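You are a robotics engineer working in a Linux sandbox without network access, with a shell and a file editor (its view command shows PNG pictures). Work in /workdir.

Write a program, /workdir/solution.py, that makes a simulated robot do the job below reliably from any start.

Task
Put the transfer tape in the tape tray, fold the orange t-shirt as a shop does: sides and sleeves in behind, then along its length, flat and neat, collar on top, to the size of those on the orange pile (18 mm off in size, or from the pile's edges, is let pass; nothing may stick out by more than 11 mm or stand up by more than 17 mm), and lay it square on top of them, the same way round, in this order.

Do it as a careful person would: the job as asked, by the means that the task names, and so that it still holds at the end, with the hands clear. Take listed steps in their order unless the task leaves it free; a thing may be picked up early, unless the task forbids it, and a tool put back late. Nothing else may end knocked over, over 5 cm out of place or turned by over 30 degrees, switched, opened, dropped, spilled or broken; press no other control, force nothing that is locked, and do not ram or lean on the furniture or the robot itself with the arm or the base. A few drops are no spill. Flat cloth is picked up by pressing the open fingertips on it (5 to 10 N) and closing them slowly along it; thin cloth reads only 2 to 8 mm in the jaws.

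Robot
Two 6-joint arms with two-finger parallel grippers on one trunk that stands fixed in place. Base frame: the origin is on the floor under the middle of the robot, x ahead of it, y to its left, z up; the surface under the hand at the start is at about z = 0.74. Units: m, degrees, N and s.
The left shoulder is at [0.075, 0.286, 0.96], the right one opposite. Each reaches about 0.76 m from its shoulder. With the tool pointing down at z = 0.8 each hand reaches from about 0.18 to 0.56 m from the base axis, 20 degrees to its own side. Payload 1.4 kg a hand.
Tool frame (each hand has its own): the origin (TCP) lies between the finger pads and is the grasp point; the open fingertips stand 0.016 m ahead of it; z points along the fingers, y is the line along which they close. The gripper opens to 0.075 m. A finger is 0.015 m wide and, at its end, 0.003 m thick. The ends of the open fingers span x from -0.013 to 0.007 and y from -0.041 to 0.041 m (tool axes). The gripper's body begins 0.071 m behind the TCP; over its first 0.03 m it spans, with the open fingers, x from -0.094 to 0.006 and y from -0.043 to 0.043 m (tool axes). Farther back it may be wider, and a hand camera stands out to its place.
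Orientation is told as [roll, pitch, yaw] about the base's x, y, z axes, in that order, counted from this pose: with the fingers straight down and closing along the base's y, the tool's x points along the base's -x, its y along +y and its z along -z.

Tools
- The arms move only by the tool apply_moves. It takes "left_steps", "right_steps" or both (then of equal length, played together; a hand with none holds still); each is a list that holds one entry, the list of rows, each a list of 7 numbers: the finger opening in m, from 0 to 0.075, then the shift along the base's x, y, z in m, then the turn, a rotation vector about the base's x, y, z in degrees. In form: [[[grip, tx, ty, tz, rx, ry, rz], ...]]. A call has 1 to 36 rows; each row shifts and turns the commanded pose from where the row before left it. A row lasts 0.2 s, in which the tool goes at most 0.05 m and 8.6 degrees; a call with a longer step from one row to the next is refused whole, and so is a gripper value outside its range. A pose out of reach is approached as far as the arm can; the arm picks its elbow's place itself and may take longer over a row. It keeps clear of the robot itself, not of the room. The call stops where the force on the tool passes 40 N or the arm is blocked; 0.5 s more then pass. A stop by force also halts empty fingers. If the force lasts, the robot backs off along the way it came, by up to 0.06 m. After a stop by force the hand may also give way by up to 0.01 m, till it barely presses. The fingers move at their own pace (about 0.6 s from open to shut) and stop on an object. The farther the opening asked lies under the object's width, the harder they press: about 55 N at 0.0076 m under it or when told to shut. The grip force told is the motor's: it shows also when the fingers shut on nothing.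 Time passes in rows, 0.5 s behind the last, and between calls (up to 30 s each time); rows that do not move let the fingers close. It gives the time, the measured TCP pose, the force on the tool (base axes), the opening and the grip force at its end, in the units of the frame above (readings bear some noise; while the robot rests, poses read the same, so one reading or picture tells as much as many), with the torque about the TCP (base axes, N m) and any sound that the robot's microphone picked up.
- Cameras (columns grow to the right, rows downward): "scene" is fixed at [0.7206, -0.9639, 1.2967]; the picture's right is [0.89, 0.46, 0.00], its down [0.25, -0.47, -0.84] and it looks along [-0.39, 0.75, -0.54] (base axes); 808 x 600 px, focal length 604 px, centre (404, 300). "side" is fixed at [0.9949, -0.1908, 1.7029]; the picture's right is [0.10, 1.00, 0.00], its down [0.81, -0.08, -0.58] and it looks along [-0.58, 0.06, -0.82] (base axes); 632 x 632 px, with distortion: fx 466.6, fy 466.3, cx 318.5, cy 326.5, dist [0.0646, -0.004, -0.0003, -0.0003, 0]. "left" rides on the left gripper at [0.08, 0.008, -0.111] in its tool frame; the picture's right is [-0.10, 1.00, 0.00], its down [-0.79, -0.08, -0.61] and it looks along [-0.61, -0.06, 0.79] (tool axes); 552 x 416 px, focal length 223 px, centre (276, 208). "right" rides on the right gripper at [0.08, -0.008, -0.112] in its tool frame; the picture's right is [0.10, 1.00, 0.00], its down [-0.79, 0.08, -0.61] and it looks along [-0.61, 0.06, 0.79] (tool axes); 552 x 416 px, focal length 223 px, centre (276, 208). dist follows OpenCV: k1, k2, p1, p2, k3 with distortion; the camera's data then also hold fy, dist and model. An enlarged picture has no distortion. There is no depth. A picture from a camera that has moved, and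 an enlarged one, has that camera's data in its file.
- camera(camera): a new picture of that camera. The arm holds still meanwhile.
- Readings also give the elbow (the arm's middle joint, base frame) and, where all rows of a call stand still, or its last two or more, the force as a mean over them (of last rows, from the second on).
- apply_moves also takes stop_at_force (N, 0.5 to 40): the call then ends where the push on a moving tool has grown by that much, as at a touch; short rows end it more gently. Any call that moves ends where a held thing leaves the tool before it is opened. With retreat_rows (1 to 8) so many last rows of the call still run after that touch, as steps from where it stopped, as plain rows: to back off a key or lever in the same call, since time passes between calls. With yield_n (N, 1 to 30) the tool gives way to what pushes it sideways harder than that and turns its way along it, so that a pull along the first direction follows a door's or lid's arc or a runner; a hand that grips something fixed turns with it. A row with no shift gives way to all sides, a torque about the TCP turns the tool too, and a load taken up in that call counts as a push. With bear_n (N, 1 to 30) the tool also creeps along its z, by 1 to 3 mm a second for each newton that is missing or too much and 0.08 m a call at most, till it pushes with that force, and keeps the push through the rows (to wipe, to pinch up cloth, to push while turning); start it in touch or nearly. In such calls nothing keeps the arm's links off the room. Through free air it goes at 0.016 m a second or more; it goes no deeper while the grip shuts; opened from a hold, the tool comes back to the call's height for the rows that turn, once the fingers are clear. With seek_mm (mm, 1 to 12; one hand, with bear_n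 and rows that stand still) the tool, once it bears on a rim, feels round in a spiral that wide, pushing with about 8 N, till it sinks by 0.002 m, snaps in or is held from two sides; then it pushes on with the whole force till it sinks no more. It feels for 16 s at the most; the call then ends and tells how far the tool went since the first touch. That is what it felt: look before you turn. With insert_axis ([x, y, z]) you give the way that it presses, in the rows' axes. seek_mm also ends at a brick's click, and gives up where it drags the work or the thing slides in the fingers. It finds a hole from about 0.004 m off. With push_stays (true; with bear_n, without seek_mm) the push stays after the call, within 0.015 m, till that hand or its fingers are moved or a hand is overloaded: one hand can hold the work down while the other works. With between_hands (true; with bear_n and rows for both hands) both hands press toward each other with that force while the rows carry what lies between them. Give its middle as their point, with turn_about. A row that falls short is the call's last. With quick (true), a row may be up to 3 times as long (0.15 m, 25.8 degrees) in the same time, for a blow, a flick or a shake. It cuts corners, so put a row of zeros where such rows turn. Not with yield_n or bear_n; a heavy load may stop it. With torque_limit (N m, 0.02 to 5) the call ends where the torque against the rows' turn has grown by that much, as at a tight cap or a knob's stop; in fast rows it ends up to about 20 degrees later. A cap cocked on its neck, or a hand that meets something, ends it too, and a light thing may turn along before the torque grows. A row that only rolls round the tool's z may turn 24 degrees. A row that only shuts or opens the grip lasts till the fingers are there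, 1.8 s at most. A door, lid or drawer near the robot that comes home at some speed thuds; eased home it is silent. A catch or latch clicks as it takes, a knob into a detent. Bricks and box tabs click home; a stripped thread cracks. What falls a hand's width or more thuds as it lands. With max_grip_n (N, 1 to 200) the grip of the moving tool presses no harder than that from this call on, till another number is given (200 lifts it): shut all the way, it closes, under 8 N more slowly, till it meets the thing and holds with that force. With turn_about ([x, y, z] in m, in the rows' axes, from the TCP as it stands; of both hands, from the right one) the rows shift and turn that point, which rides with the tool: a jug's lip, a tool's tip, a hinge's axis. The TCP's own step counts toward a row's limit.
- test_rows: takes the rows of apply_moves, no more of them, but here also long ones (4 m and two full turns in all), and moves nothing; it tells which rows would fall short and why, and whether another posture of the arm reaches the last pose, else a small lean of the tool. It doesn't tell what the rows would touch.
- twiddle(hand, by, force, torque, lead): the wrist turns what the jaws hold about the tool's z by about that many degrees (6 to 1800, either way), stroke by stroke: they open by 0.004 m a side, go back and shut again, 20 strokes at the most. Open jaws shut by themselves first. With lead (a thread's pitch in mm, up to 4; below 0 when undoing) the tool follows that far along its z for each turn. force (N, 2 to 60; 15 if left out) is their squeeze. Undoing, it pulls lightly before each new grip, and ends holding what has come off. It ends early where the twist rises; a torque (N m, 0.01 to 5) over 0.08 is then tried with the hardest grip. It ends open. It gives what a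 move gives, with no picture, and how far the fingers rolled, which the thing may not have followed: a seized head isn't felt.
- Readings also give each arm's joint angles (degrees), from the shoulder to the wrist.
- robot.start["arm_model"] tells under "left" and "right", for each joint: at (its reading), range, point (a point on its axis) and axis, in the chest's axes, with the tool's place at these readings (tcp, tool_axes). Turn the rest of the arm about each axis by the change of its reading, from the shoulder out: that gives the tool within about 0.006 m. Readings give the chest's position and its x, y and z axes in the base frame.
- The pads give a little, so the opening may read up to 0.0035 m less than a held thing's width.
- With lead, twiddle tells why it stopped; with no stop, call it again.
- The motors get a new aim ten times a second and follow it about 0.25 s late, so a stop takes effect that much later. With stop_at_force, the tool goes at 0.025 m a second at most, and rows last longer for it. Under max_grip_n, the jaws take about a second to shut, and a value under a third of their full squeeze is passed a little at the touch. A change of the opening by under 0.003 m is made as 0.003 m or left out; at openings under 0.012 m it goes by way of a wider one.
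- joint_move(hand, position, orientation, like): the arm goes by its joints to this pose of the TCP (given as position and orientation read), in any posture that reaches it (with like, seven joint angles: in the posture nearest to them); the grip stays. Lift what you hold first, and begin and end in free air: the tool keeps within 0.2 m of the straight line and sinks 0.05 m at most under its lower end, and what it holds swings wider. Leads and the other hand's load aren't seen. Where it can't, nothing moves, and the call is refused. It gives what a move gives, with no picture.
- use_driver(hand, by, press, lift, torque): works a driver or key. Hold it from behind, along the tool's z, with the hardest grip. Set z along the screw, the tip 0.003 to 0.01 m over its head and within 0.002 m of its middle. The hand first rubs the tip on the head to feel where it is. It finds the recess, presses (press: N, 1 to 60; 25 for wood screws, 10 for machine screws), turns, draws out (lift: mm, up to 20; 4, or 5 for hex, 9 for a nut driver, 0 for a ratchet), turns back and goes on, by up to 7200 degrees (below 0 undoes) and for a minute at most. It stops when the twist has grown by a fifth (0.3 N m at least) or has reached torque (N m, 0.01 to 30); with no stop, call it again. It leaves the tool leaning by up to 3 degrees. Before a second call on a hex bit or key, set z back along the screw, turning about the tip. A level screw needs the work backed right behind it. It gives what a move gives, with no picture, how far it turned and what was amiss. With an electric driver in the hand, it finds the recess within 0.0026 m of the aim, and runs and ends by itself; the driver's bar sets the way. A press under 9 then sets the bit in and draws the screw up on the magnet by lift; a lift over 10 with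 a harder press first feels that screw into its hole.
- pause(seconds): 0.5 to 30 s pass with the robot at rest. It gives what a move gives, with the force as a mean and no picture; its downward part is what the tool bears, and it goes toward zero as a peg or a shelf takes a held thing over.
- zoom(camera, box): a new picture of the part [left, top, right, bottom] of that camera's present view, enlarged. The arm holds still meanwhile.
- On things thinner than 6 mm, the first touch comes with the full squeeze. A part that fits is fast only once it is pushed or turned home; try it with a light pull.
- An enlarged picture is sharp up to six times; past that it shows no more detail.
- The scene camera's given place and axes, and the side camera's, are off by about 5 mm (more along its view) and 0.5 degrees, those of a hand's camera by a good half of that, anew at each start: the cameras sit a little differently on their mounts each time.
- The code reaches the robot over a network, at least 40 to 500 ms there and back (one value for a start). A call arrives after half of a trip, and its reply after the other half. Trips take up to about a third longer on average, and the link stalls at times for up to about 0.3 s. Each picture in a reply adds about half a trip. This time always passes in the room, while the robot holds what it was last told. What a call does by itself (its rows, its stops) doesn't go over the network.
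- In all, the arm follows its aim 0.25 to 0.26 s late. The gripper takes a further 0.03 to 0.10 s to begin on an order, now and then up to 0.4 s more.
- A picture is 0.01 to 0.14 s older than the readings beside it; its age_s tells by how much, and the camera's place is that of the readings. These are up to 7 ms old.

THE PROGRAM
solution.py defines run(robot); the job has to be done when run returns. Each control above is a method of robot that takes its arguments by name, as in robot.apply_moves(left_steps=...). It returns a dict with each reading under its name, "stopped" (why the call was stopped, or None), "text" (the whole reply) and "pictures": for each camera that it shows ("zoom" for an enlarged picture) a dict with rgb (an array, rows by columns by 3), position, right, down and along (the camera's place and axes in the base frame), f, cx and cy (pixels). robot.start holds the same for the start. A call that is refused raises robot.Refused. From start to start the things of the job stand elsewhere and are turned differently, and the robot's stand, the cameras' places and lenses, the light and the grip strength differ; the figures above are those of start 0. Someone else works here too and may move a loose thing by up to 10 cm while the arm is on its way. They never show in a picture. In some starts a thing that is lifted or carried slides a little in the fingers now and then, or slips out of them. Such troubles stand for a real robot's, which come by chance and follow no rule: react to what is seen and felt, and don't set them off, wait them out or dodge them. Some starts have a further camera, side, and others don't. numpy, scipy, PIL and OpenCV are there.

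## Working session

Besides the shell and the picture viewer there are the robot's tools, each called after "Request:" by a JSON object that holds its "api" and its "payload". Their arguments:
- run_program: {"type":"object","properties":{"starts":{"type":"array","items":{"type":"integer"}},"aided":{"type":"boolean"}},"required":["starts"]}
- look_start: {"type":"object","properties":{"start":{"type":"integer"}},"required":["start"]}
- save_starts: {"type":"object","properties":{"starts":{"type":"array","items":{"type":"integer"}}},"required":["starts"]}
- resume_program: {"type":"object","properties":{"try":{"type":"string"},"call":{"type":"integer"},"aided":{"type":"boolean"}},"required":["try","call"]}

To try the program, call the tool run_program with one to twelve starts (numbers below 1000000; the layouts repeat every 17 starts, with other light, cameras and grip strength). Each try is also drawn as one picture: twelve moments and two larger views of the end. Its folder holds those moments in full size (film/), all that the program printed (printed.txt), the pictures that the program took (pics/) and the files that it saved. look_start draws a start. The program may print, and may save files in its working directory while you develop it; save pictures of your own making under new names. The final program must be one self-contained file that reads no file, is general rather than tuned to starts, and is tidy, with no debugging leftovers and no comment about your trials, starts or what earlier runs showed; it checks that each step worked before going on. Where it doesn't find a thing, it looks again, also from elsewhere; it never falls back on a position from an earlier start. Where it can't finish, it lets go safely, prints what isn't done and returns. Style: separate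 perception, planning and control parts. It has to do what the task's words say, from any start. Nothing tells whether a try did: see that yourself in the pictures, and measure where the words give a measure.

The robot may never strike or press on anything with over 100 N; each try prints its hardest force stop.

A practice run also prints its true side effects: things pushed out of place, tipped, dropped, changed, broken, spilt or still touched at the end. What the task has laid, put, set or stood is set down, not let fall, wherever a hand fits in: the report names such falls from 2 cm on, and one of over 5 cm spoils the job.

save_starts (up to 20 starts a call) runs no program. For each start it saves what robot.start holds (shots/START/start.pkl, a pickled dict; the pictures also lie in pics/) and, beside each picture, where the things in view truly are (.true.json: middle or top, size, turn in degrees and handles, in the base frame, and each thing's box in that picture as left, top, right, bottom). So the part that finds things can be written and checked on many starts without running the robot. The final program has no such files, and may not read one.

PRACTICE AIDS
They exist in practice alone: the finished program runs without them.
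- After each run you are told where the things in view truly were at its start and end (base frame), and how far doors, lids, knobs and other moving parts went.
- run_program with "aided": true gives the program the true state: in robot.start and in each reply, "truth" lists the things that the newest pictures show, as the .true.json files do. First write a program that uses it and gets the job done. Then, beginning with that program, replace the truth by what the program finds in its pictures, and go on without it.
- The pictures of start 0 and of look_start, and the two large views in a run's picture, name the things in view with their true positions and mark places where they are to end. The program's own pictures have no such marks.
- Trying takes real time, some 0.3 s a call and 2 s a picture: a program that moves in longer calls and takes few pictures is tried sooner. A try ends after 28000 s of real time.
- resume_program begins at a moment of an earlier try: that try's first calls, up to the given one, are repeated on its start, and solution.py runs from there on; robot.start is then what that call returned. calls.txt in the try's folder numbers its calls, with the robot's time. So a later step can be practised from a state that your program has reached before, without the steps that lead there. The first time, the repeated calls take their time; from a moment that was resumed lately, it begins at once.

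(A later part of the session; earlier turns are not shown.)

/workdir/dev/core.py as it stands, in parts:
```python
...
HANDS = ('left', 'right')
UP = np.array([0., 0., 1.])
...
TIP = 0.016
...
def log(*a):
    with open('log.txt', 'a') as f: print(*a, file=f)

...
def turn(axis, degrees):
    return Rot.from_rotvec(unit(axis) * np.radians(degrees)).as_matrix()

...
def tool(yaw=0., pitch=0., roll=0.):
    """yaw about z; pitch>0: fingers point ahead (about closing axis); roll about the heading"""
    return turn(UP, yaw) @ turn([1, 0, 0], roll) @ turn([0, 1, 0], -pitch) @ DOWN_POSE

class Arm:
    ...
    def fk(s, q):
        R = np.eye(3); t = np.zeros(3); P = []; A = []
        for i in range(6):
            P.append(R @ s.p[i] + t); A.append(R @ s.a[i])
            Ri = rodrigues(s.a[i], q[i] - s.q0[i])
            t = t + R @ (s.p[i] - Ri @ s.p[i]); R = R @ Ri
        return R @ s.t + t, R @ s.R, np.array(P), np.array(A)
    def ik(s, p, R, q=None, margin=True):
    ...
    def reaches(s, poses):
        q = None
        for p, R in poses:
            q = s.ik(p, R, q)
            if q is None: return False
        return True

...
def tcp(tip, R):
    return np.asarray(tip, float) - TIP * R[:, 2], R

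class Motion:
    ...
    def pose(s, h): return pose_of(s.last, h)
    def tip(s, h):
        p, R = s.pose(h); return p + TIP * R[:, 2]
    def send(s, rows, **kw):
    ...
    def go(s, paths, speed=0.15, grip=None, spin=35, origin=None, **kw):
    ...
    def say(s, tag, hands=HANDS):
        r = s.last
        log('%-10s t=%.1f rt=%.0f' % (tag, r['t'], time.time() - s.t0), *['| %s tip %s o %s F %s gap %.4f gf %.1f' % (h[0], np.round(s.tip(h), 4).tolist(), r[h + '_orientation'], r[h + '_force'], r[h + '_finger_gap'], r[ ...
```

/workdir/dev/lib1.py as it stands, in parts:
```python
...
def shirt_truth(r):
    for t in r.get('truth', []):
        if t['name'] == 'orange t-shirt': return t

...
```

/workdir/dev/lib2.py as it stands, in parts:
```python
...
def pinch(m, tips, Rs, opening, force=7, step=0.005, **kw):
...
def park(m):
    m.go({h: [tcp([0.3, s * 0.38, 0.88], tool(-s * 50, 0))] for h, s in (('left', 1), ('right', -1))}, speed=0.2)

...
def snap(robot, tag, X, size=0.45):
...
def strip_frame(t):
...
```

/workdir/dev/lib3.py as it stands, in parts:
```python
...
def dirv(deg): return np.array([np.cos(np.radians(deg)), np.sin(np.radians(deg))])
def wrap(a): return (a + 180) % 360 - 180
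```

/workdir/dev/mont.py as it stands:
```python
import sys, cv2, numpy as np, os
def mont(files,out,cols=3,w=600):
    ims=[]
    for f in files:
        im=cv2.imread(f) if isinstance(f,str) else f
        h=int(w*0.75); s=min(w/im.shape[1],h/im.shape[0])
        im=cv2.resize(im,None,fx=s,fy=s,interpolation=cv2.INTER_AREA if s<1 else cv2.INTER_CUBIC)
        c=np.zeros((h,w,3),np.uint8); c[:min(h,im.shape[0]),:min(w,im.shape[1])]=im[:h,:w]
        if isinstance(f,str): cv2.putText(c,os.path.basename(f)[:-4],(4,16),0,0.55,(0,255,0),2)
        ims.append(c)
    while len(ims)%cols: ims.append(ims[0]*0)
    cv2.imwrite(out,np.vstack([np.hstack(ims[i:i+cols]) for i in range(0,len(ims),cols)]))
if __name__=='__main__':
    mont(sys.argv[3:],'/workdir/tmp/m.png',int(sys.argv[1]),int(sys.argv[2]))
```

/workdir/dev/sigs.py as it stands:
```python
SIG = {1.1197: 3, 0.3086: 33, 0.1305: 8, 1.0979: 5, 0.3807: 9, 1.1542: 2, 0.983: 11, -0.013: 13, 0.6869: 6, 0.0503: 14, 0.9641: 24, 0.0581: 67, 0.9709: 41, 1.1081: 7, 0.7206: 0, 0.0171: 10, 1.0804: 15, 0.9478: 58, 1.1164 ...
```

View /workdir/tmp/m.png

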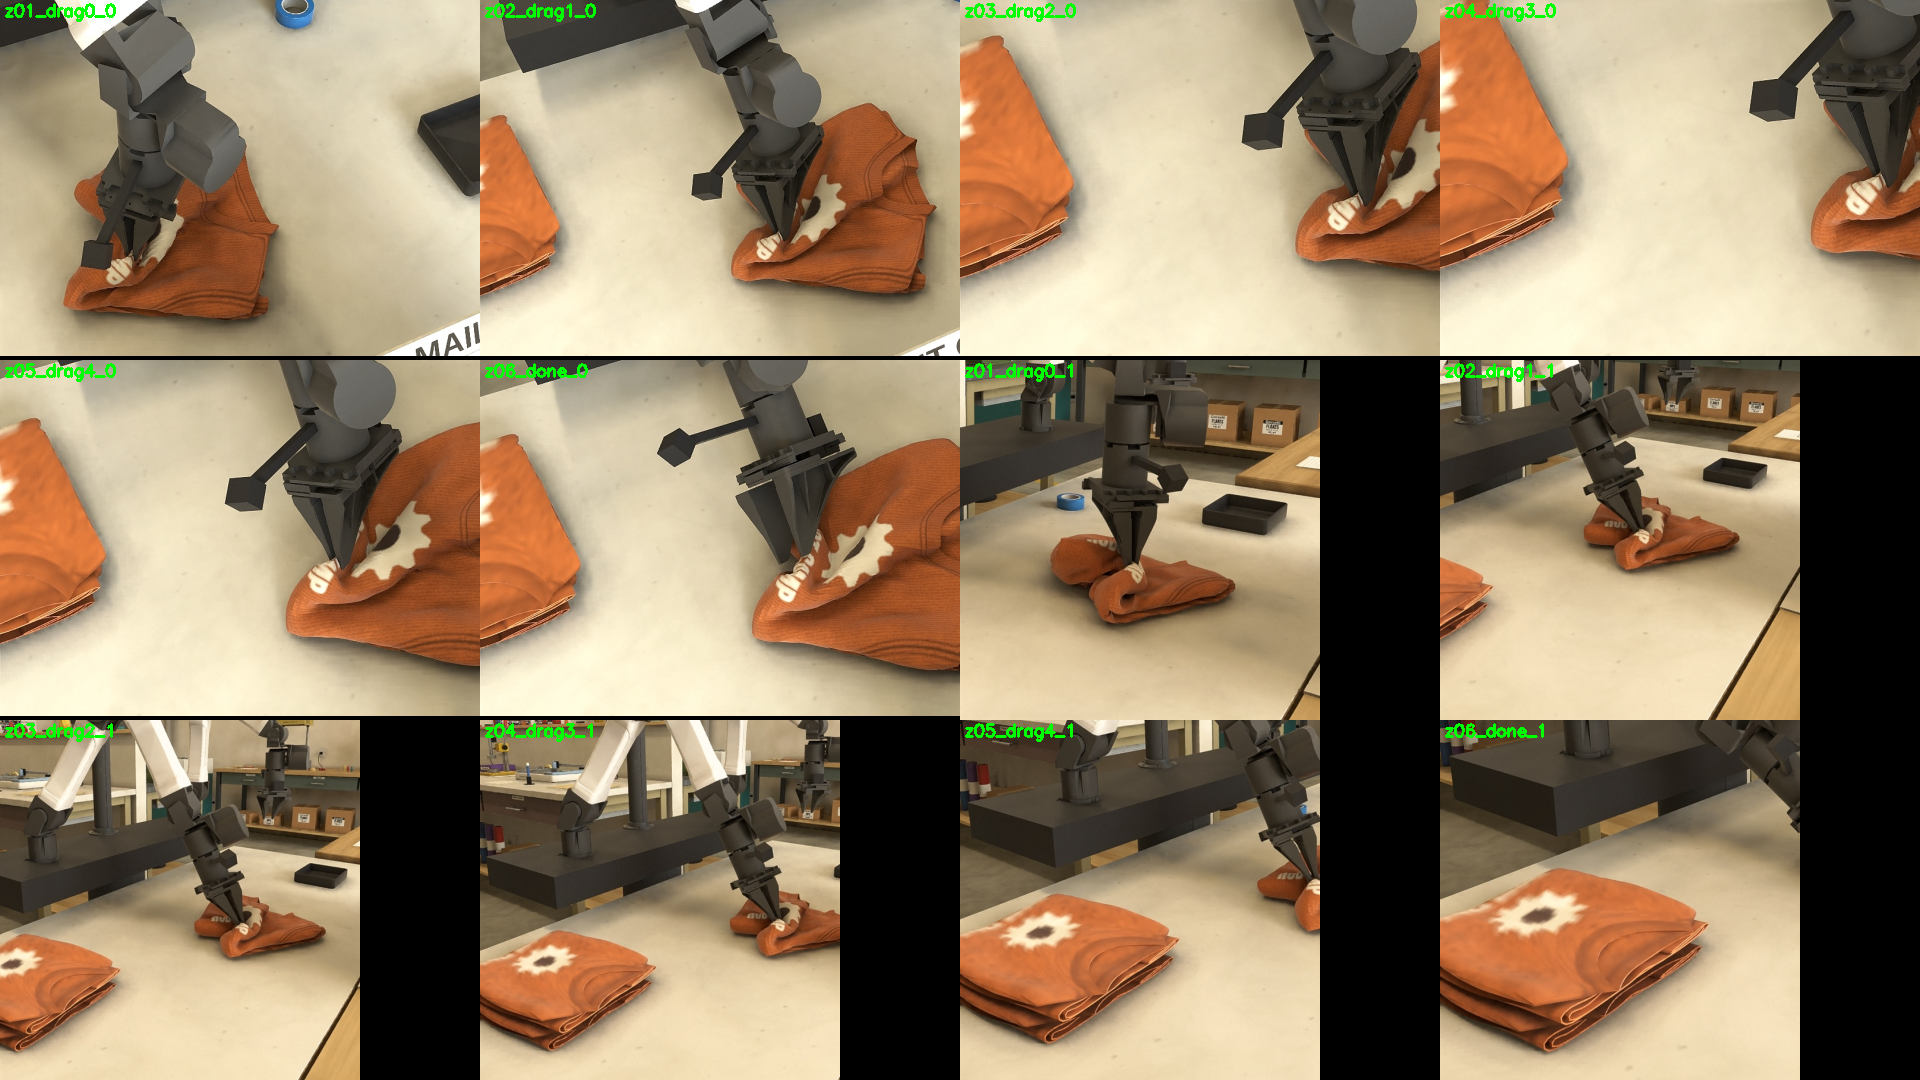

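```bash
cd /workdir; python3 - <<'E'
import pickle,numpy as np,sys
exec(open('dev/core.py').read())
st=pickle.load(open('shots/0/start.pkl','rb'))
np.set_printoptions(precision=3,suppress=True)
a=Arm(st,'right',st['arm_model'])
print(np.degrees(a.lim))
q=a.ik(*tcp([0.4,-0.3,0.75],tool(0))); print(np.degrees(q))
t,R,P,A=a.fk(q); print(t,R); print(P); print(A)
E
cat runs/006_start41/log.txt | tail -8; cat runs/006_start16/log.txt | tail -3; cp runs/010_start41/z01_pinched_1.jpg tmp/a.jpg; python3 dev/mont.py 2 900 runs/012_start41/z02_drag1_1.jpg runs/012_start41/z01_drag0_1.jpg
```

```text
[[-148.  173.]
 [ -88.  118.]
 [   2.  175.]
 [ -88.   88.]
 [   2.  178.]
 [-118.  118.]]
[  0.006  39.292 103.285  37.404  90.006  -0.004]
[ 0.4   -0.3    0.766] [[-1. -0.  0.]
 [-0.  1.  0.]
 [-0.  0. -1.]]
[[ 0.06  -0.3    0.919]
 [ 0.08  -0.3    0.96 ]
 [ 0.247 -0.3    1.164]
 [ 0.444 -0.3    1.006]
 [ 0.483 -0.3    0.932]
 [ 0.444 -0.3    0.897]]
[[ 0.  0.  1.]
 [ 0.  1.  0.]
 [ 0.  1. -0.]
 [ 0.  1.  0.]
 [-1.  0. -0.]
 [ 0.  0. -1.]]
  PIC Afolded [[0.274, -0.289], [0.507, -0.264], [0.397, 0.095], [0.149, 0.086]] neck [0.417, 0.199, 0.742] top 0.765 hemw 0.234 span 0.248
over       t=44.1 rt=198 | l tip [0.3194, 0.1238, 0.7516] o [-0.1, -0.2, -85.9] F [-0.3, -0.7, 0.0] gap 0.0454 gf 0.0 | r tip [0.3492, -0.2522, 0.7522] o [-0.4, 0.0, 94.5] F [-1.7, -0.1, -0.2] gap 0.0450 gf 0.0
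bear       t=46.1 rt=208 | l tip [0.3195, 0.1236, 0.7427] o [0.0, -0.3, -85.9] F [-0.7, -0.5, 6.3] gap 0.0455 gf 0.2 | r tip [0.35, -0.2515, 0.7398] o [-0.4, 0.1, 94.7] F [-1.4, 0.3, 7.0] gap 0.0448 gf 0.0
closed     t=54.9 rt=276 | l tip [0.3208, 0.1237, 0.7424] o [0.4, 0.0, -85.6] F [0.1, 0.0, 7.7] gap 0.0049 gf 9.3 | r tip [0.353, -0.252, 0.7396] o [-1.0, 0.6, 94.9] F [-1.3, 0.3, 7.2] gap 0.0045 gf 6.8
top        t=58.1 rt=297 | l tip [0.4739, 0.1367, 0.9234] o [2.5, -1.7, -85.8] F [1.9, -1.8, -0.2] gap 0.0049 gf 9.0 | r tip [0.499, -0.2384, 0.9206] o [0.5, -0.5, 94.7] F [-2.5, 0.0, -1.5] gap 0.0043 gf 6.0
  PIC Btop [[0.487, -0.27], [0.499, -0.267], [0.394, 0.094], [0.431, 0.096]] neck [0.467, 0.2, 0.837] top 0.94 hemw 0.123 span 0.061
laid       t=62.4 rt=327 | l tip [0.2904, 0.1229, 0.7521] o [20.1, -0.7, -86.0] F [0.7, -0.3, -0.1] gap 0.0049 gf 9.5 | r tip [0.3217, -0.2534, 0.7495] o [-20.2, -1.0, 94.5] F [-0.2, 0.0, -0.1] gap 0.0043 gf 5.9
  PIC Bfolded [[0.382, -0.28], [0.483, -0.267], [0.393, 0.093], [0.403, 0.09]] neck [0.369, 0.196, 0.742] top 0.765 hemw 0.102 span 0.012
  PIC Btop [[0.448, -0.252], [0.495, -0.242], [0.396, 0.116], [0.448, 0.138]] neck [0.486, 0.223, 0.835] top 0.934 hemw 0.083 span 0.064
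laid       t=61.7 rt=366 | l tip [0.2794, 0.1342, 0.749] o [0.1, -0.2, -85.2] F [1.5, -0.2, -0.6] gap 0.0029 gf 55.4 | r tip [0.3195, -0.2449, 0.7499] o [0.0, -0.3, 95.2] F [0.9, -0.7, 0.5] gap 0.0030 gf 56.4
  PIC Bfolded [[0.36, -0.275], [0.49, -0.252], [0.378, 0.102], [0.419, 0.114]] neck [0.365, 0.207, 0.742] top 0.763 hemw 0.132 span 0.043
```

View /workdir/tmp/m.png

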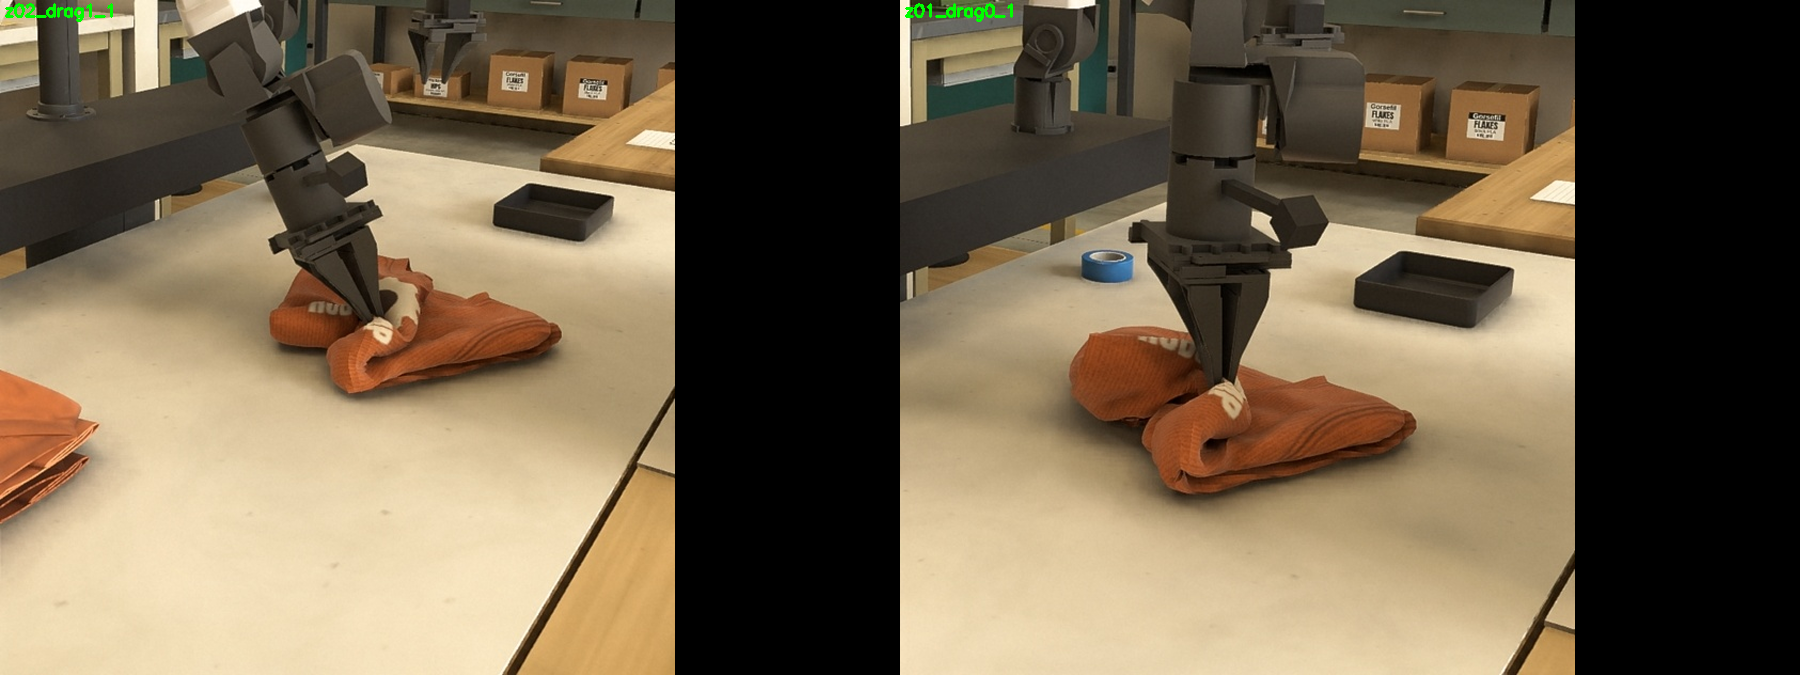

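```bash
cd /workdir/dev; cat > plan.py <<'E'

from scipy.optimize import least_squares
from scipy.sparse import kron, diags

HAND_BALLS = np.array([[-0.02, 0, -0.035, 0.025], [-0.075, 0.028, -0.088, 0.025], [-0.075, -0.028, -0.088, 0.025],
                       [-0.015, 0.028, -0.088, 0.025], [-0.015, -0.028, -0.088, 0.025], [-0.044, 0, -0.13, 0.033],
                       [0.08, 0, -0.115, 0.023], [0.035, 0, -0.13, 0.012]])
ARM_RADII = [0.036, 0.04, 0.04, 0.035, 0.035, 0.04]

def dot(a, b): return (a * b).sum(-1)
def normed(a): return a / np.linalg.norm(a, axis=-1, keepdims=True)

class Limb:
    def __init__(s, hand):
        s.base = np.array([0.06, 0.3 if hand == 'left' else -0.3, 0.96])
        s.radii = np.r_[HAND_BALLS[:, 3], ARM_RADII]
    def posture(s, tips, R):
        x, z = R[:, :, 0], R[:, :, 2]; p = tips - TIP * z
        W = p - 0.166 * z - 0.044 * x
        e = normed((W - s.base) * [1, 1, 0]); n = np.cross(UP, e)
        a5 = normed(np.cross(n, z)); link = np.cross(a5, n)
        P = W - 0.074 * link; S = s.base + 0.02 * e
        r, hgt = dot(P - S, e), (P - S)[:, 2]; d = np.hypot(r, hgt); L1, L2 = 0.2636, 0.2525
        dc = np.clip(d, 0.03, L1 + L2 - 1e-3)
        up = np.arctan2(r, hgt) - np.arccos((L1**2 + dc**2 - L2**2) / (2 * L1 * dc))
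        bend = np.pi - np.arccos((L1**2 + L2**2 - dc**2) / (2 * L1 * L2))
        q4 = wrap(np.degrees(np.arctan2(dot(link, e), link[:, 2]) - up - bend) - 13.9)
        q5 = np.degrees(np.arcsin(dot(z, n))); q6 = np.degrees(np.arctan2(dot(np.cross(a5, x), z), dot(a5, x)))
        over = np.c_[(d - 0.503) * 500, (0.12 - d) * 500, np.abs(q4) - 82, np.abs(q5) - 75, np.abs(q6) - 110]
        E = S + L1 * (np.sin(up)[:, None] * e + np.cos(up)[:, None] * UP)
        balls = np.concatenate([p[:, None] + np.einsum('kij,bj->kbi', R, HAND_BALLS[:, :3]), np.stack([W, W - 0.068 * a5, P, 0.7 * P + 0.3 * E, 0.35 * P + 0.65 * E, E], 1)], 1)
        return over, balls

LIMB = {h: Limb(h) for h in HANDS}

def faults(tips, Rs, floor=0.745):
    out = []; balls = {}
    for h in tips:
        over, b = LIMB[h].posture(tips[h], Rs[h]); r = LIMB[h].radii; balls[h] = b
        plate = np.linalg.norm(np.maximum(np.abs(b - [0.0, 0, 0.885]) - [0.14, 0.45, 0.035], 0), axis=-1)
        column = np.linalg.norm(np.maximum(np.abs(b - LIMB[h].base) - [0, 0, 0.04], 0), axis=-1)[:, :10]
        out += [over, 500 * (floor + r - b[:, :, 2])[:, 1:], 500 * (0.012 + r - plate), 500 * (0.07 + r[:10] - column)]
    if len(tips) == 2:
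        gap = np.linalg.norm(balls['left'][:, :, None] - balls['right'][:, None], axis=-1) - r[:, None] - r
        out.append(500 * (0.018 - gap.min(2)))
    return np.maximum(np.hstack(out), 0)

def fit_leans(paths, twist=2.5, smooth=2.0, floor=0.745, first=None):
    hs = list(paths); n = len(paths[hs[0]])
    tips = {h: np.array([p for p, _ in paths[h]], float) for h in hs}; R0 = {h: np.array([R for _, R in paths[h]]) for h in hs}
    def turned(x):
        x = x.reshape(n, len(hs), 3)
        return {h: Rot.from_rotvec(x[:, i] * [1, 1, 0], degrees=True).as_matrix() @ Rot.from_rotvec(x[:, i] * [0, 0, 1], degrees=True).as_matrix() @ R0[h] for i, h in enumerate(hs)}
    def cost(x):
        X = x.reshape(n, -1)
        return np.hstack([X * np.tile([1, 1, twist], len(hs)) / 30, smooth * np.diff(X, axis=0, prepend=X[:1]) / 30, faults(tips, turned(x), floor)]).ravel()
    x0 = np.zeros(n * len(hs) * 3); m = len(cost(x0)) // n
    sol = least_squares(cost, x0, jac_sparsity=kron(diags([1, 1], [0, -1], (n, n)), np.ones((m, 3 * len(hs)))), diff_step=None, max_nfev=150, x_scale=10.)
    Rs = turned(sol.x)
    fit_leans.x = sol.x.reshape(n, -1); fit_leans.f = faults(tips, Rs, floor).max(1)
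    return {h: [tcp(p, R) for p, R in zip(tips[h], Rs[h])] for h in hs}, fit_leans.f.max()

def dir3(deg): return np.r_[dirv(deg), 0]

def fold_path(mid, h0, end, h1, half=0.095, H=0.262, run=0.25):
    """list of (centre, heading)"""
    mid = np.r_[mid[:2], 0.745]; end = np.r_[end[:2], 0.745]; hang = end + run * dir3(h1) + H * UP
    out = [(mid + f * (hang - mid) * [1, 1, 0] * min(1, f + 0.3) + min(1, 1.12 * f) * H * UP, h0 + (h1 - h0) * f * f) for f in np.linspace(0, 1, 7)]
    for s, z in ((0.1, 0.9), (0.3, 0.76), (0.55, 0.54), (0.8, 0.27), (1, 0.05)):
        out.append((end + (1 - s) * run * dir3(h1) + z * H * UP, h1))
    return {h: [(c + sg * half * dir3(a + 90), tool(a - 90)) for c, a in out] for h, sg in (('left', 1), ('right', -1))}
E
cd ..; cat > tmp/t.py <<'E'
import pickle,time
exec(open('dev/core.py').read()+open('dev/lib3.py').read()+open('dev/plan.py').read())
np.set_printoptions(precision=2,suppress=True,linewidth=150)
st=pickle.load(open('shots/0/start.pkl','rb'))
A={h:Arm(st,h,st['arm_model']) for h in HANDS}
for mid,h0,end,h1 in [((0.41,-0.04),95,(0.33,-0.2),55),((0.385,0.1),90,(0.33,-0.11),60),((0.385,0.1),70,(0.33,-0.11),55),((0.385,0.0),70,(0.33,-0.2),55)]:
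    t=time.time(); P,f=fit_leans(fold_path(mid,h0,end,h1)); print(time.time()-t,f); print(np.c_[fit_leans.x,fit_leans.f]); print([A[h].reaches(P[h]) for h in HANDS])
E
python3 tmp/t.py
```

```text
1.520923137664795 0.029178166641774528
[[ -9.58 -15.16   0.31  16.84  -1.13   0.84   0.01]
 [-10.47 -15.28   0.46  18.49  -3.04   1.05   0.02]
 [-11.64 -14.71   0.65  20.57  -6.45   1.25   0.02]
 [-12.52 -13.3    0.79  22.45 -11.37   1.31   0.02]
 [-12.46 -11.23   0.77  23.63 -17.58   0.98   0.02]
 [-11.37  -9.28   0.51  23.62 -22.93   0.15   0.02]
 [-10.53  -8.62   0.21  22.07 -23.52  -0.57   0.03]
 [-10.72  -7.83   0.23  19.9  -16.95  -0.08   0.02]
 [ -9.68  -7.44  -0.06  14.96  -7.71   0.12   0.01]
 [ -8.69  -6.89  -0.22  10.84  -3.24   0.04   0.01]
 [ -8.95  -6.77  -0.32   8.1   -1.55   0.05   0.01]
 [ -9.42  -5.75  -0.84   6.92  -0.51   0.     0.02]]
[True, True]
1.4554533958435059 0.09508518176058744
[[-12.84 -10.57   0.91  24.09  -7.26   1.31   0.02]
 [-12.94 -10.21   0.97  24.94  -8.99   1.37   0.02]
 [-12.83  -9.36   1.03  26.01 -12.08   1.39   0.02]
 [-12.14  -8.03   1.    27.08 -16.52   1.22   0.02]
 [-10.48  -6.37   0.76  28.05 -22.08   0.57   0.01]
 [ -8.26  -5.     0.32  28.64 -26.87  -0.55   0.03]
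 [ -7.7   -4.78   0.18  28.22 -27.38  -0.97   0.03]
 [ -8.94  -5.5    0.32  25.34 -20.91  -0.34   0.02]
 [ -9.62  -6.87   0.06  19.55 -10.23   0.1    0.02]
 [ -8.2   -7.14  -0.59  11.35  -2.24  -0.18   0.01]
 [ -7.58  -7.43  -1.81   4.66   3.23  -0.83   0.01]
 [ -6.65  -3.49  -5.36  -0.67   8.08  -2.25   0.1 ]]
[True, True]
1.4385523796081543 0.038227916272615126
[[ -8.36  -7.15   0.06  17.24  -2.81   0.17   0.01]
 [ -8.97  -7.19   0.16  18.74  -4.52   0.25   0.01]
 [ -9.76  -6.98   0.33  20.85  -7.72   0.38   0.02]
 [-10.21  -6.47   0.5   23.11 -12.6    0.46   0.02]
 [ -9.69  -5.78   0.53  25.15 -19.22   0.16   0.01]
 [ -8.13  -5.46   0.24  26.34 -25.68  -0.73   0.02]
 [ -8.08  -6.41   0.12  26.85 -28.17  -1.18   0.04]
 [ -8.67  -5.7    0.25  23.93 -21.64  -0.51   0.02]
 [ -9.23  -5.95   0.12  18.62 -10.69   0.18   0.02]
 [ -8.8   -5.85  -0.07  14.06  -5.14   0.17   0.01]
 [ -9.17  -5.87  -0.13  11.13  -2.99   0.23   0.01]
 [ -9.8   -5.57  -0.36   9.8   -2.19   0.27   0.01]]
[True, True]
1.4490091800689697 0.035436848940861854
[[ -4.71  -9.47  -0.19   6.78   0.77  -0.08   0.01]
 [ -5.37  -9.41  -0.23   8.51   0.31  -0.06   0.  ]
 [ -6.85  -9.65  -0.24  12.01  -1.58  -0.02   0.01]
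 [ -9.05  -9.94  -0.04  16.67  -6.22   0.13   0.02]
 [-10.61  -9.38   0.27  20.42 -13.06   0.22   0.02]
 [-10.72  -8.55   0.33  22.22 -20.1   -0.17   0.02]
 [-10.42  -8.7    0.15  22.04 -23.49  -0.82   0.04]
 [-10.68  -8.05   0.2   19.9  -16.94  -0.17   0.02]
 [ -9.56  -7.71  -0.11  14.71  -7.55   0.06   0.01]
 [ -8.52  -7.17  -0.28  10.35  -3.02  -0.02   0.01]
 [ -8.75  -7.01  -0.42   7.34  -1.26  -0.03   0.01]
 [ -9.29  -5.84  -1.07   5.98  -0.13  -0.12   0.02]]
[True, True]
```

```bash
cd /workdir/dev; python3 - <<'E'
s=open('plan.py').read()
s=s.replace("floor=0.745, first=None):","floor=0.745, level=()):")
s=s.replace("""        X = x.reshape(n, -1)
        return np.hstack([""","""        X = x.reshape(n, -1); Rs = turned(x); w = np.zeros((n, 1)); w[list(level)] = 40
        return np.hstack([w * np.array([Rs[h][:, 2, 1] for h in hs]).T, """).replace("faults(tips, turned(x), floor)]","faults(tips, Rs, floor)]")
open('plan.py','w').write(s)
E
cd ..; sed -i 's/fold_path(mid,h0,end,h1))/fold_path(mid,h0,end,h1),level=[0])/' tmp/t.py; python3 tmp/t.py | grep -v '^ \[' ; cd dev; cat > e9.py <<'E'
def run(robot):
    m = Motion(robot); h = 'right'
    r = robot.camera(camera='scene'); t = shirt_truth(r)
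    p = np.array([0.439, -0.358, 0.75]); R = tool(-10, 25)
    m.go({h: [tcp(p + 0.1 * UP, R), tcp(np.r_[p[:2], 0.747], R)]}, grip={h: 0.075})
    m.send({h: [[0.0, 0, 0, 0, 0, 0, 0]]}, max_grip_n=15); m.say('tape', [h])
    R = tool(-40, 25)
    m.go({h: [tcp(p + 0.1 * UP, R), tcp([0.52, -0.66, 0.82], R), tcp([0.52, -0.66, 0.749], R)]}, speed=0.2)
    m.send({h: [[0.075, 0, 0, 0, 0, 0, 0]]}, max_grip_n=200)
    m.go({h: [tcp([0.48, -0.62, 0.85], R), tcp([0.4, -0.3, 0.88], tool(0))]}, speed=0.2)
    n, u, v = strip_frame(t)
    h0 = np.degrees(np.arctan2(-u[1], -u[0])); mid = n + 0.232 * u
    paths = fold_path(mid, h0, (0.34, -0.18), 58)
    P, f = fit_leans(paths, level=[0]); log(mid, h0, f, fit_leans.x.round(0))
    m.go({h: [(P[h][0][0] + 0.06 * UP, P[h][0][1])] for h in HANDS}, speed=0.2, grip={h: 0.04 for h in HANDS})
    pinch(m, {h: paths[h][0][0] for h in HANDS}, {h: P[h][0][1] for h in HANDS}, 0.04, 8, step=0.014, insert_axis=[0, 0, -1])
    snap(robot, 'pinched', mid)
    m.go({h: P[h][1:7] for h in HANDS}, speed=0.1); m.say('hang')
    snap(robot, 'hang', [0.47, 0.03, 0.88])
    m.go({h: P[h][7:10] for h in HANDS}, speed=0.1); m.say('laying')
    snap(robot, 'laying', [0.43, -0.03, 0.82])
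    m.go({h: P[h][10:] for h in HANDS}, speed=0.1); m.say('laid')
    m.send({'left': [[0.025, 0, 0, 0, 0, 0, 0]]})
    p, R = m.pose('left')
    m.go({'left': [(p - 0.05 * R[:, 2] + 0.02 * dir3(58 + 90), R), tcp([0.3, 0.38, 0.88], tool(-50, 0))]}, speed=0.15)
    snap(robot, 'packet', [0.4, -0.08, 0.76], 0.35)
E
cat core.py sigs.py lib1.py lib2.py lib3.py plan.py e9.py > ../solution.py
```

```text
1.529294490814209 0.031942177719441675
[[  1.55 -21.87  -0.84   1.    -9.22   0.6    0.01]
[True, True]
1.5884339809417725 0.09466217184280964
[[ -1.26 -29.8   -2.21   2.92 -25.98   5.87   0.09]
[True, True]
1.4790871143341064 0.0633844641854675
[[-10.51 -26.39  -1.72  -6.43 -22.47   3.22   0.06]
[True, True]
1.470644474029541 0.03542407242207446
[[ -3.89 -10.72   0.11   0.23   0.31  -0.38   0.02]
[True, True]
```

Request:
{"api": "resume_program", "payload": {"try": "008_start41", "call": 34, "aided": true}}

```text
start 41: the program ran to its end; ended at 120 s after 25 calls; force stops 0; side effects: camp tee is still touched; picture: runs/013_start41/film.png
truly, at the start (base frame, m): transfer tape middle [0.439, -0.358, 0.75], turned -157.0 degrees; tape tray top [0.5, 0.3, 0.744], turned -90.0 degrees; orange t-shirt middle [0.418, -0.103, 0.742], its own corners (two of the hem, then the upper outer ends) [[0.674, -0.29, 0.742], [0.681, 0.074, 0.743], [0.297, 0.174, 0.743], [0.286, -0.375, 0.743]], the middle of its top edge [0.194, -0.099, 0.742], 100% lying open; folded orange t-shirt middle [0.32, -0.545, 0.771], turned -82.0 degrees; folded orange t-shirt middle [0.322, -0.548, 0.75], turned -85.0 degrees; tape tray middle [0.5, 0.3, 0.754], turned -90.0 degrees
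truly, at the end (base frame, m): transfer tape middle [0.518, -0.648, 0.75], turned 179.0 degrees; tape tray top [0.5, 0.3, 0.744], turned -90.0 degrees; orange t-shirt middle [0.38, -0.09, 0.753], its own corners (two of the hem, then the upper outer ends) [[0.373, 0.042, 0.749], [0.536, -0.109, 0.742], [0.476, -0.09, 0.752], [0.371, -0.003, 0.745]], the middle of its top edge [0.442, 0.021, 0.742], 37% lying open; tape tray middle [0.5, 0.3, 0.754], turned -90.0 degrees; folded orange t-shirt middle [0.32, -0.545, 0.771], turned -82.0 degrees; folded orange t-shirt middle [0.322, -0.548, 0.75], turned -85.0 degrees
```

```bash
cd /workdir; d=$(ls -d runs/* | tail -1); cat $d/log.txt; tail -8 $d/calls.txt; python3 dev/mont.py 4 480 $d/z*_0.jpg $d/z*_1.jpg
```

```text
tape       t=78.5 rt=4 | r tip [0.441, -0.3571, 0.7493] o [0.5, -25.3, -10.5] F [-0.2, 0.4, 0.4] gap 0.0500 gf 12.4
strip len 0.472 w 0.218 0.222
[ 0.40307518 -0.03428461  0.746     ] 93.68937440833487 0.03269791599129317 [[  1. -21.  -1.   1.  -8.   1.]
 [ -2. -23.  -1.   8.  -7.   0.]
 [ -6. -22.  -0.  15.  -9.   1.]
 [ -9. -19.   0.  20. -13.   1.]
 [-11. -15.   1.  23. -19.   1.]
 [-10. -11.   1.  25. -24.   0.]
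 [ -9.  -9.   0.  24. -25.  -1.]
 [-10.  -8.   0.  22. -19.   0.]
 [ -9.  -8.   0.  17.  -8.   0.]
 [ -7.  -8.  -0.  12.  -3.   0.]
 [ -7.  -8.  -0.   9.  -1.   0.]
 [ -6.  -8.  -0.   7.  -0.  -0.]]
   NOTE ['right hand out of reach, approached as far as the arm can: row 11 (row 11: the arm would meet the other arm; short by 0.006 m and 0.0 degrees)']
   NOTE ["left hand out of reach, approached as far as the arm can: row 4 (row 4: the arm would meet the robot's body; short by 0.011 m and 0.0 degrees)"]
over       t=92.1 rt=15 | l tip [0.3101, -0.0444, 0.7699] o [-0.5, -21.5, 3.0] F [0.5, 0.0, 0.7] gap 0.0398 gf 0.1 | r tip [0.5007, -0.0279, 0.7563] o [0.4, -8.6, 4.1] F [0.6, 0.9, -0.3] gap 0.0398 gf 0.2
bear       t=94.1 rt=29 | l tip [0.31, -0.0454, 0.7495] o [-0.6, -21.5, 3.0] F [-0.1, 0.3, 2.9] gap 0.0398 gf 0.3 | r tip [0.5021, -0.0268, 0.7463] o [0.6, -9.0, 4.1] F [-1.1, -1.5, 4.3] gap 0.0398 gf 0.1
closed     t=101.6 rt=84 | l tip [0.3128, -0.0471, 0.7492] o [-0.9, -22.2, 3.4] F [0.2, 0.4, 2.8] gap 0.0034 gf 12.8 | r tip [0.5043, -0.0237, 0.7464] o [1.2, -9.6, 3.9] F [0.7, -0.4, 4.5] gap 0.0032 gf 15.3
  PIC pinched {'corners': [[0.527, -0.255, 0.754], [0.501, 0.172, 0.746], [0.281, 0.168, 0.757], [0.307, -0.271, 0.756]], 'own_corners': [[0.378, -0.267, 0.742], [0.481, -0.258, 0.741], [0.395, 0.08, 0.741], [0.406, 0.077, 0.746]], 'neck': [0.37, 0.181, 0.742], 'top_z': 0.764}
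hang       t=106.8 rt=119 | l tip [0.3873, 0.085, 1.0004] o [-2.0, -11.6, -31.9] F [-2.1, 0.9, -1.4] gap 0.0032 gf 11.5 | r tip [0.5488, -0.0213, 0.9854] o [32.2, -6.9, -33.8] F [-1.3, -1.0, -1.3] gap 0.0031 gf 14.2
  PIC hang {'corners': [[0.594, -0.02, 0.792], [0.382, 0.163, 0.803], [0.314, 0.064, 0.782], [0.519, -0.061, 0.749]], 'own_corners': [[0.363, 0.065, 0.766], [0.532, -0.046, 0.742], [0.516, 0.0, 0.802], [0.405, 0.076, 0.813]], 'neck': [0.451, 0.081, 0.769], 'top_z': 1.009}
laying     t=110.2 rt=135 | l tip [0.3215, -0.0334, 0.8894] o [-2.8, -11.0, -31.7] F [0.0, -0.3, 0.2] gap 0.0032 gf 12.2 | r tip [0.4803, -0.1334, 0.8918] o [12.5, 3.3, -32.1] F [2.4, 0.6, -0.1] gap 0.0031 gf 13.4
  PIC laying {'corners': [[0.558, -0.077, 0.744], [0.359, 0.094, 0.742], [0.28, -0.036, 0.798], [0.508, -0.168, 0.757]], 'own_corners': [[0.376, 0.042, 0.743], [0.536, -0.108, 0.741], [0.477, -0.089, 0.752], [0.372, 0.0, 0.745]], 'neck': [0.459, 0.042, 0.742], 'top_z': 0.901}
laid       t=113.3 rt=150 | l tip [0.2594, -0.1276, 0.7593] o [-0.5, -9.1, -32.3] F [-0.9, 2.2, 1.3] gap 0.0032 gf 11.7 | r tip [0.4239, -0.2294, 0.7652] o [7.1, 2.9, -31.9] F [1.1, 0.3, -1.5] gap 0.0031 gf 14.1
  PIC packet {'corners': [[0.555, -0.1, 0.755], [0.313, 0.07, 0.757], [0.23, -0.108, 0.764], [0.418, -0.246, 0.744]], 'own_corners': [[0.373, 0.042, 0.749], [0.536, -0.109, 0.742], [0.476, -0.09, 0.752], [0.371, -0.003, 0.745]], 'neck': [0.442, 0.021, 0.742], 'top_z': 0.784}
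52 110.2 s apply_moves
53 110.4 s zoom
54 110.7 s zoom
55 113.3 s apply_moves
56 114.8 s apply_moves
57 119.3 s apply_moves
58 119.5 s zoom
59 119.7 s zoom
```

View /workdir/tmp/m.png

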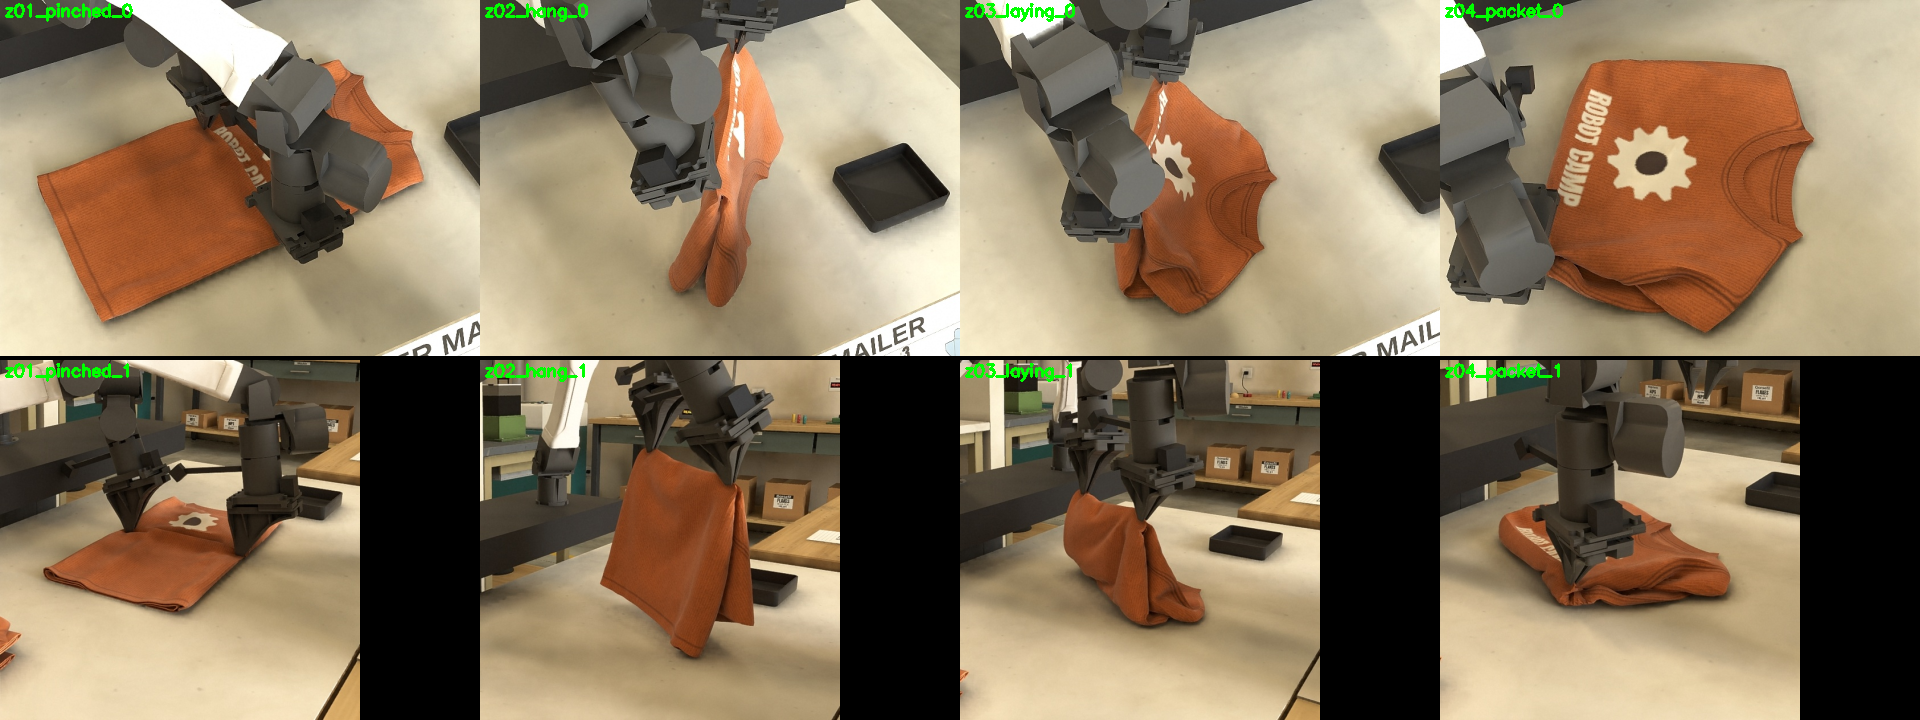

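```bash
cd /workdir/dev; cat >> lib3.py <<'E'

def local(t, o, heading):
    Q = turn(UP, heading)
    log('     local', {k: ((np.array(t[k]) - np.r_[o[:2], 0.74]) @ Q * 1000).round().astype(int).tolist() for k in ('corners', 'own_corners', 'neck')}, t['top_z'])
E
cat > e10.py <<'E'
HALF = 0.055; LEAN = 33; ROLL = 0; FORCE = 11
def run(robot):
    m = Motion(robot)
    r = robot.camera(camera='scene'); t = shirt_truth(r)
    n, u, v = strip_frame(t); yaw = np.degrees(np.arctan2(-u[1], -u[0])); mid = n + 0.232 * u
    local(t, mid, yaw)
    S = {'left': 1, 'right': -1}
    def hold(h, centre, yaw, tilt=0, roll=0):
        Q = turn(UP, yaw)
        return tcp(np.asarray(centre) + S[h] * HALF * Q[:, 1], Q @ turn([0, 1, 0], -tilt) @ tool(-90 * S[h], LEAN + roll))
    m.go({h: [hold(h, mid + 0.06 * UP, yaw)] for h in S}, speed=0.2, grip={h: 0.04 for h in S})
    pinch(m, {h: mid - S[h] * HALF * v for h in S}, {h: hold(h, mid, yaw)[1] for h in S}, 0.04, FORCE, step=0.014, insert_axis=[0, 0, -1])
    local(snap(robot, 'pinched', mid), mid, yaw)
    d = dir3(yaw); end = mid - 0.12 * d; H = 0.27; run = 0.25
    m.go({h: [hold(h, mid + 0.12 * UP, yaw, 5, ROLL), hold(h, mid + 0.24 * UP + 0.05 * d, yaw, 20, ROLL), hold(h, end + run * d + H * UP, yaw, 30, ROLL)] for h in S}, speed=0.1)
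    m.say('hang')
    local(snap(robot, 'hang', end + run * d + 0.12 * UP), mid, yaw)
    way = [(0.1, 0.9), (0.3, 0.76), (0.55, 0.54), (0.8, 0.27), (1, 0.05)]
    P = {h: [hold(h, end + (1 - s) * run * d + z * H * UP, yaw, 30 - 10 * s, ROLL * (1 - s)) for s, z in way] for h in S}
    m.go({h: P[h][:3] for h in S}, speed=0.1)
    local(snap(robot, 'laying', end + 0.12 * d + 0.05 * UP), mid, yaw)
    m.go({h: P[h][3:] for h in S}, speed=0.1)
    m.say('laid')
    m.send({h: [[0.025, 0, 0, 0, 0, 0, 0]] for h in S})
    m.go({h: [tcp(m.tip(h) - 0.05 * m.pose(h)[1][:, 2], m.pose(h)[1])] for h in S}, speed=0.1)
    park(m)
    local(snap(robot, 'packet', end + 0.12 * d, 0.35), mid, yaw)
E
cat core.py sigs.py lib1.py lib2.py lib3.py plan.py e10.py > ../solution.py
```

```text
(no output)
```

Request:
{"api": "resume_program", "payload": {"try": "008_start41", "call": 41, "aided": true}}

```text
start 41: the program ran to its end; ended at 120 s after 21 calls; force stops 0; side effects: none; picture: runs/014_start41/film.png
truly, at the start (base frame, m): transfer tape middle [0.439, -0.358, 0.75], turned -157.0 degrees; tape tray top [0.5, 0.3, 0.744], turned -90.0 degrees; orange t-shirt middle [0.418, -0.103, 0.742], its own corners (two of the hem, then the upper outer ends) [[0.674, -0.29, 0.742], [0.681, 0.074, 0.743], [0.297, 0.174, 0.743], [0.286, -0.375, 0.743]], the middle of its top edge [0.194, -0.099, 0.742], 100% lying open; folded orange t-shirt middle [0.32, -0.545, 0.771], turned -82.0 degrees; folded orange t-shirt middle [0.322, -0.548, 0.75], turned -85.0 degrees; tape tray middle [0.5, 0.3, 0.754], turned -90.0 degrees
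truly, at the end (base frame, m): transfer tape middle [0.431, -0.364, 0.75], turned -147.0 degrees; tape tray top [0.5, 0.3, 0.744], turned -90.0 degrees; orange t-shirt middle [0.381, -0.001, 0.753], its own corners (two of the hem, then the upper outer ends) [[0.462, 0.106, 0.748], [0.504, -0.05, 0.753], [0.459, -0.017, 0.745], [0.417, 0.023, 0.745]], the middle of its top edge [0.49, 0.063, 0.742], 32% lying open; folded orange t-shirt middle [0.32, -0.545, 0.771], turned -82.0 degrees; folded orange t-shirt middle [0.322, -0.548, 0.75], turned -85.0 degrees; tape tray middle [0.5, 0.3, 0.754], turned -90.0 degrees
```

```bash
cd /workdir; d=$(ls -d runs/* | tail -1); grep -v PIC $d/log.txt; python3 dev/mont.py 4 480 $d/z*_0.jpg $d/z*_1.jpg
```

```text
strip len 0.470 w 0.205 0.200
     local {'corners': [[219, -100, 10], [228, 100, 17], [-239, 103, 15], [-237, -103, 13]], 'own_corners': [[-240, 31, 2], [-236, -58, 2], [126, 4, 1], [122, -6, 7]], 'neck': [232, 12, 11]} 0.766
over       t=91.7 rt=5 | l tip [0.3831, 0.0502, 0.7555] o [0.1, -33.4, -68.0] F [-0.2, -0.2, 0.8] gap 0.0401 gf 0.1 | r tip [0.4202, -0.0501, 0.7566] o [0.0, -33.0, 111.9] F [-0.1, 0.5, 0.2] gap 0.0401 gf 0.0
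bear       t=93.8 rt=14 | l tip [0.3914, 0.0419, 0.7463] o [1.1, -36.0, -68.9] F [-1.3, 1.7, 7.8] gap 0.0401 gf 0.7 | r tip [0.422, -0.0481, 0.7495] o [0.1, -33.7, 111.8] F [-1.6, -1.6, 7.0] gap 0.0400 gf 0.1
closed     t=101.3 rt=67 | l tip [0.3953, 0.0386, 0.7464] o [1.7, -37.0, -69.7] F [-1.9, 1.2, 6.6] gap 0.0050 gf 52.1 | r tip [0.4272, -0.043, 0.7497] o [-1.6, -34.5, 112.7] F [-1.0, -1.9, 6.2] gap 0.0045 gf 17.8
     local {'corners': [[212, -107, 10], [217, 108, 17], [-209, 108, 16], [-205, -112, 14]], 'own_corners': [[-217, 38, 2], [-209, -67, 1], [125, 3, 1], [121, -8, 7]], 'neck': [229, 17, 2]} 0.768
hang       t=106.9 rt=109 | l tip [0.4848, 0.1103, 0.9951] o [30.8, -26.0, -82.3] F [-1.5, 0.5, -1.3] gap 0.0047 gf 52.5 | r tip [0.5311, -0.004, 0.9943] o [-31.5, -28.3, 128.6] F [-3.2, -1.4, -0.2] gap 0.0043 gf 16.8
     local {'corners': [[151, -114, 55], [143, 142, 54], [61, 104, 34], [67, -80, 31]], 'own_corners': [[105, 83, 21], [106, -63, 24], [107, -24, 77], [113, 28, 97]], 'neck': [124, 37, 31]} 1.009
     local {'corners': [[85, -134, 3], [105, 123, 4], [-22, 109, 53], [-22, -101, 82]], 'own_corners': [[99, 76, 4], [85, -84, 10], [50, -38, 5], [27, 17, 5]], 'neck': [115, 24, 8]} 0.908
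laid       t=113.6 rt=155 | l tip [0.2723, 0.0072, 0.7603] o [24.5, -31.0, -81.1] F [-1.0, 0.7, 1.4] gap 0.0047 gf 52.1 | r tip [0.3154, -0.0923, 0.7662] o [-24.7, -30.6, 124.7] F [0.8, -0.7, 1.6] gap 0.0043 gf 16.6
     local {'corners': [[83, -125, 10], [85, 133, 15], [-128, 108, 23], [-128, -96, 28]], 'own_corners': [[95, 75, 8], [76, -86, 13], [47, -39, 5], [23, 14, 5]], 'neck': [105, 24, 2]} 0.778
```

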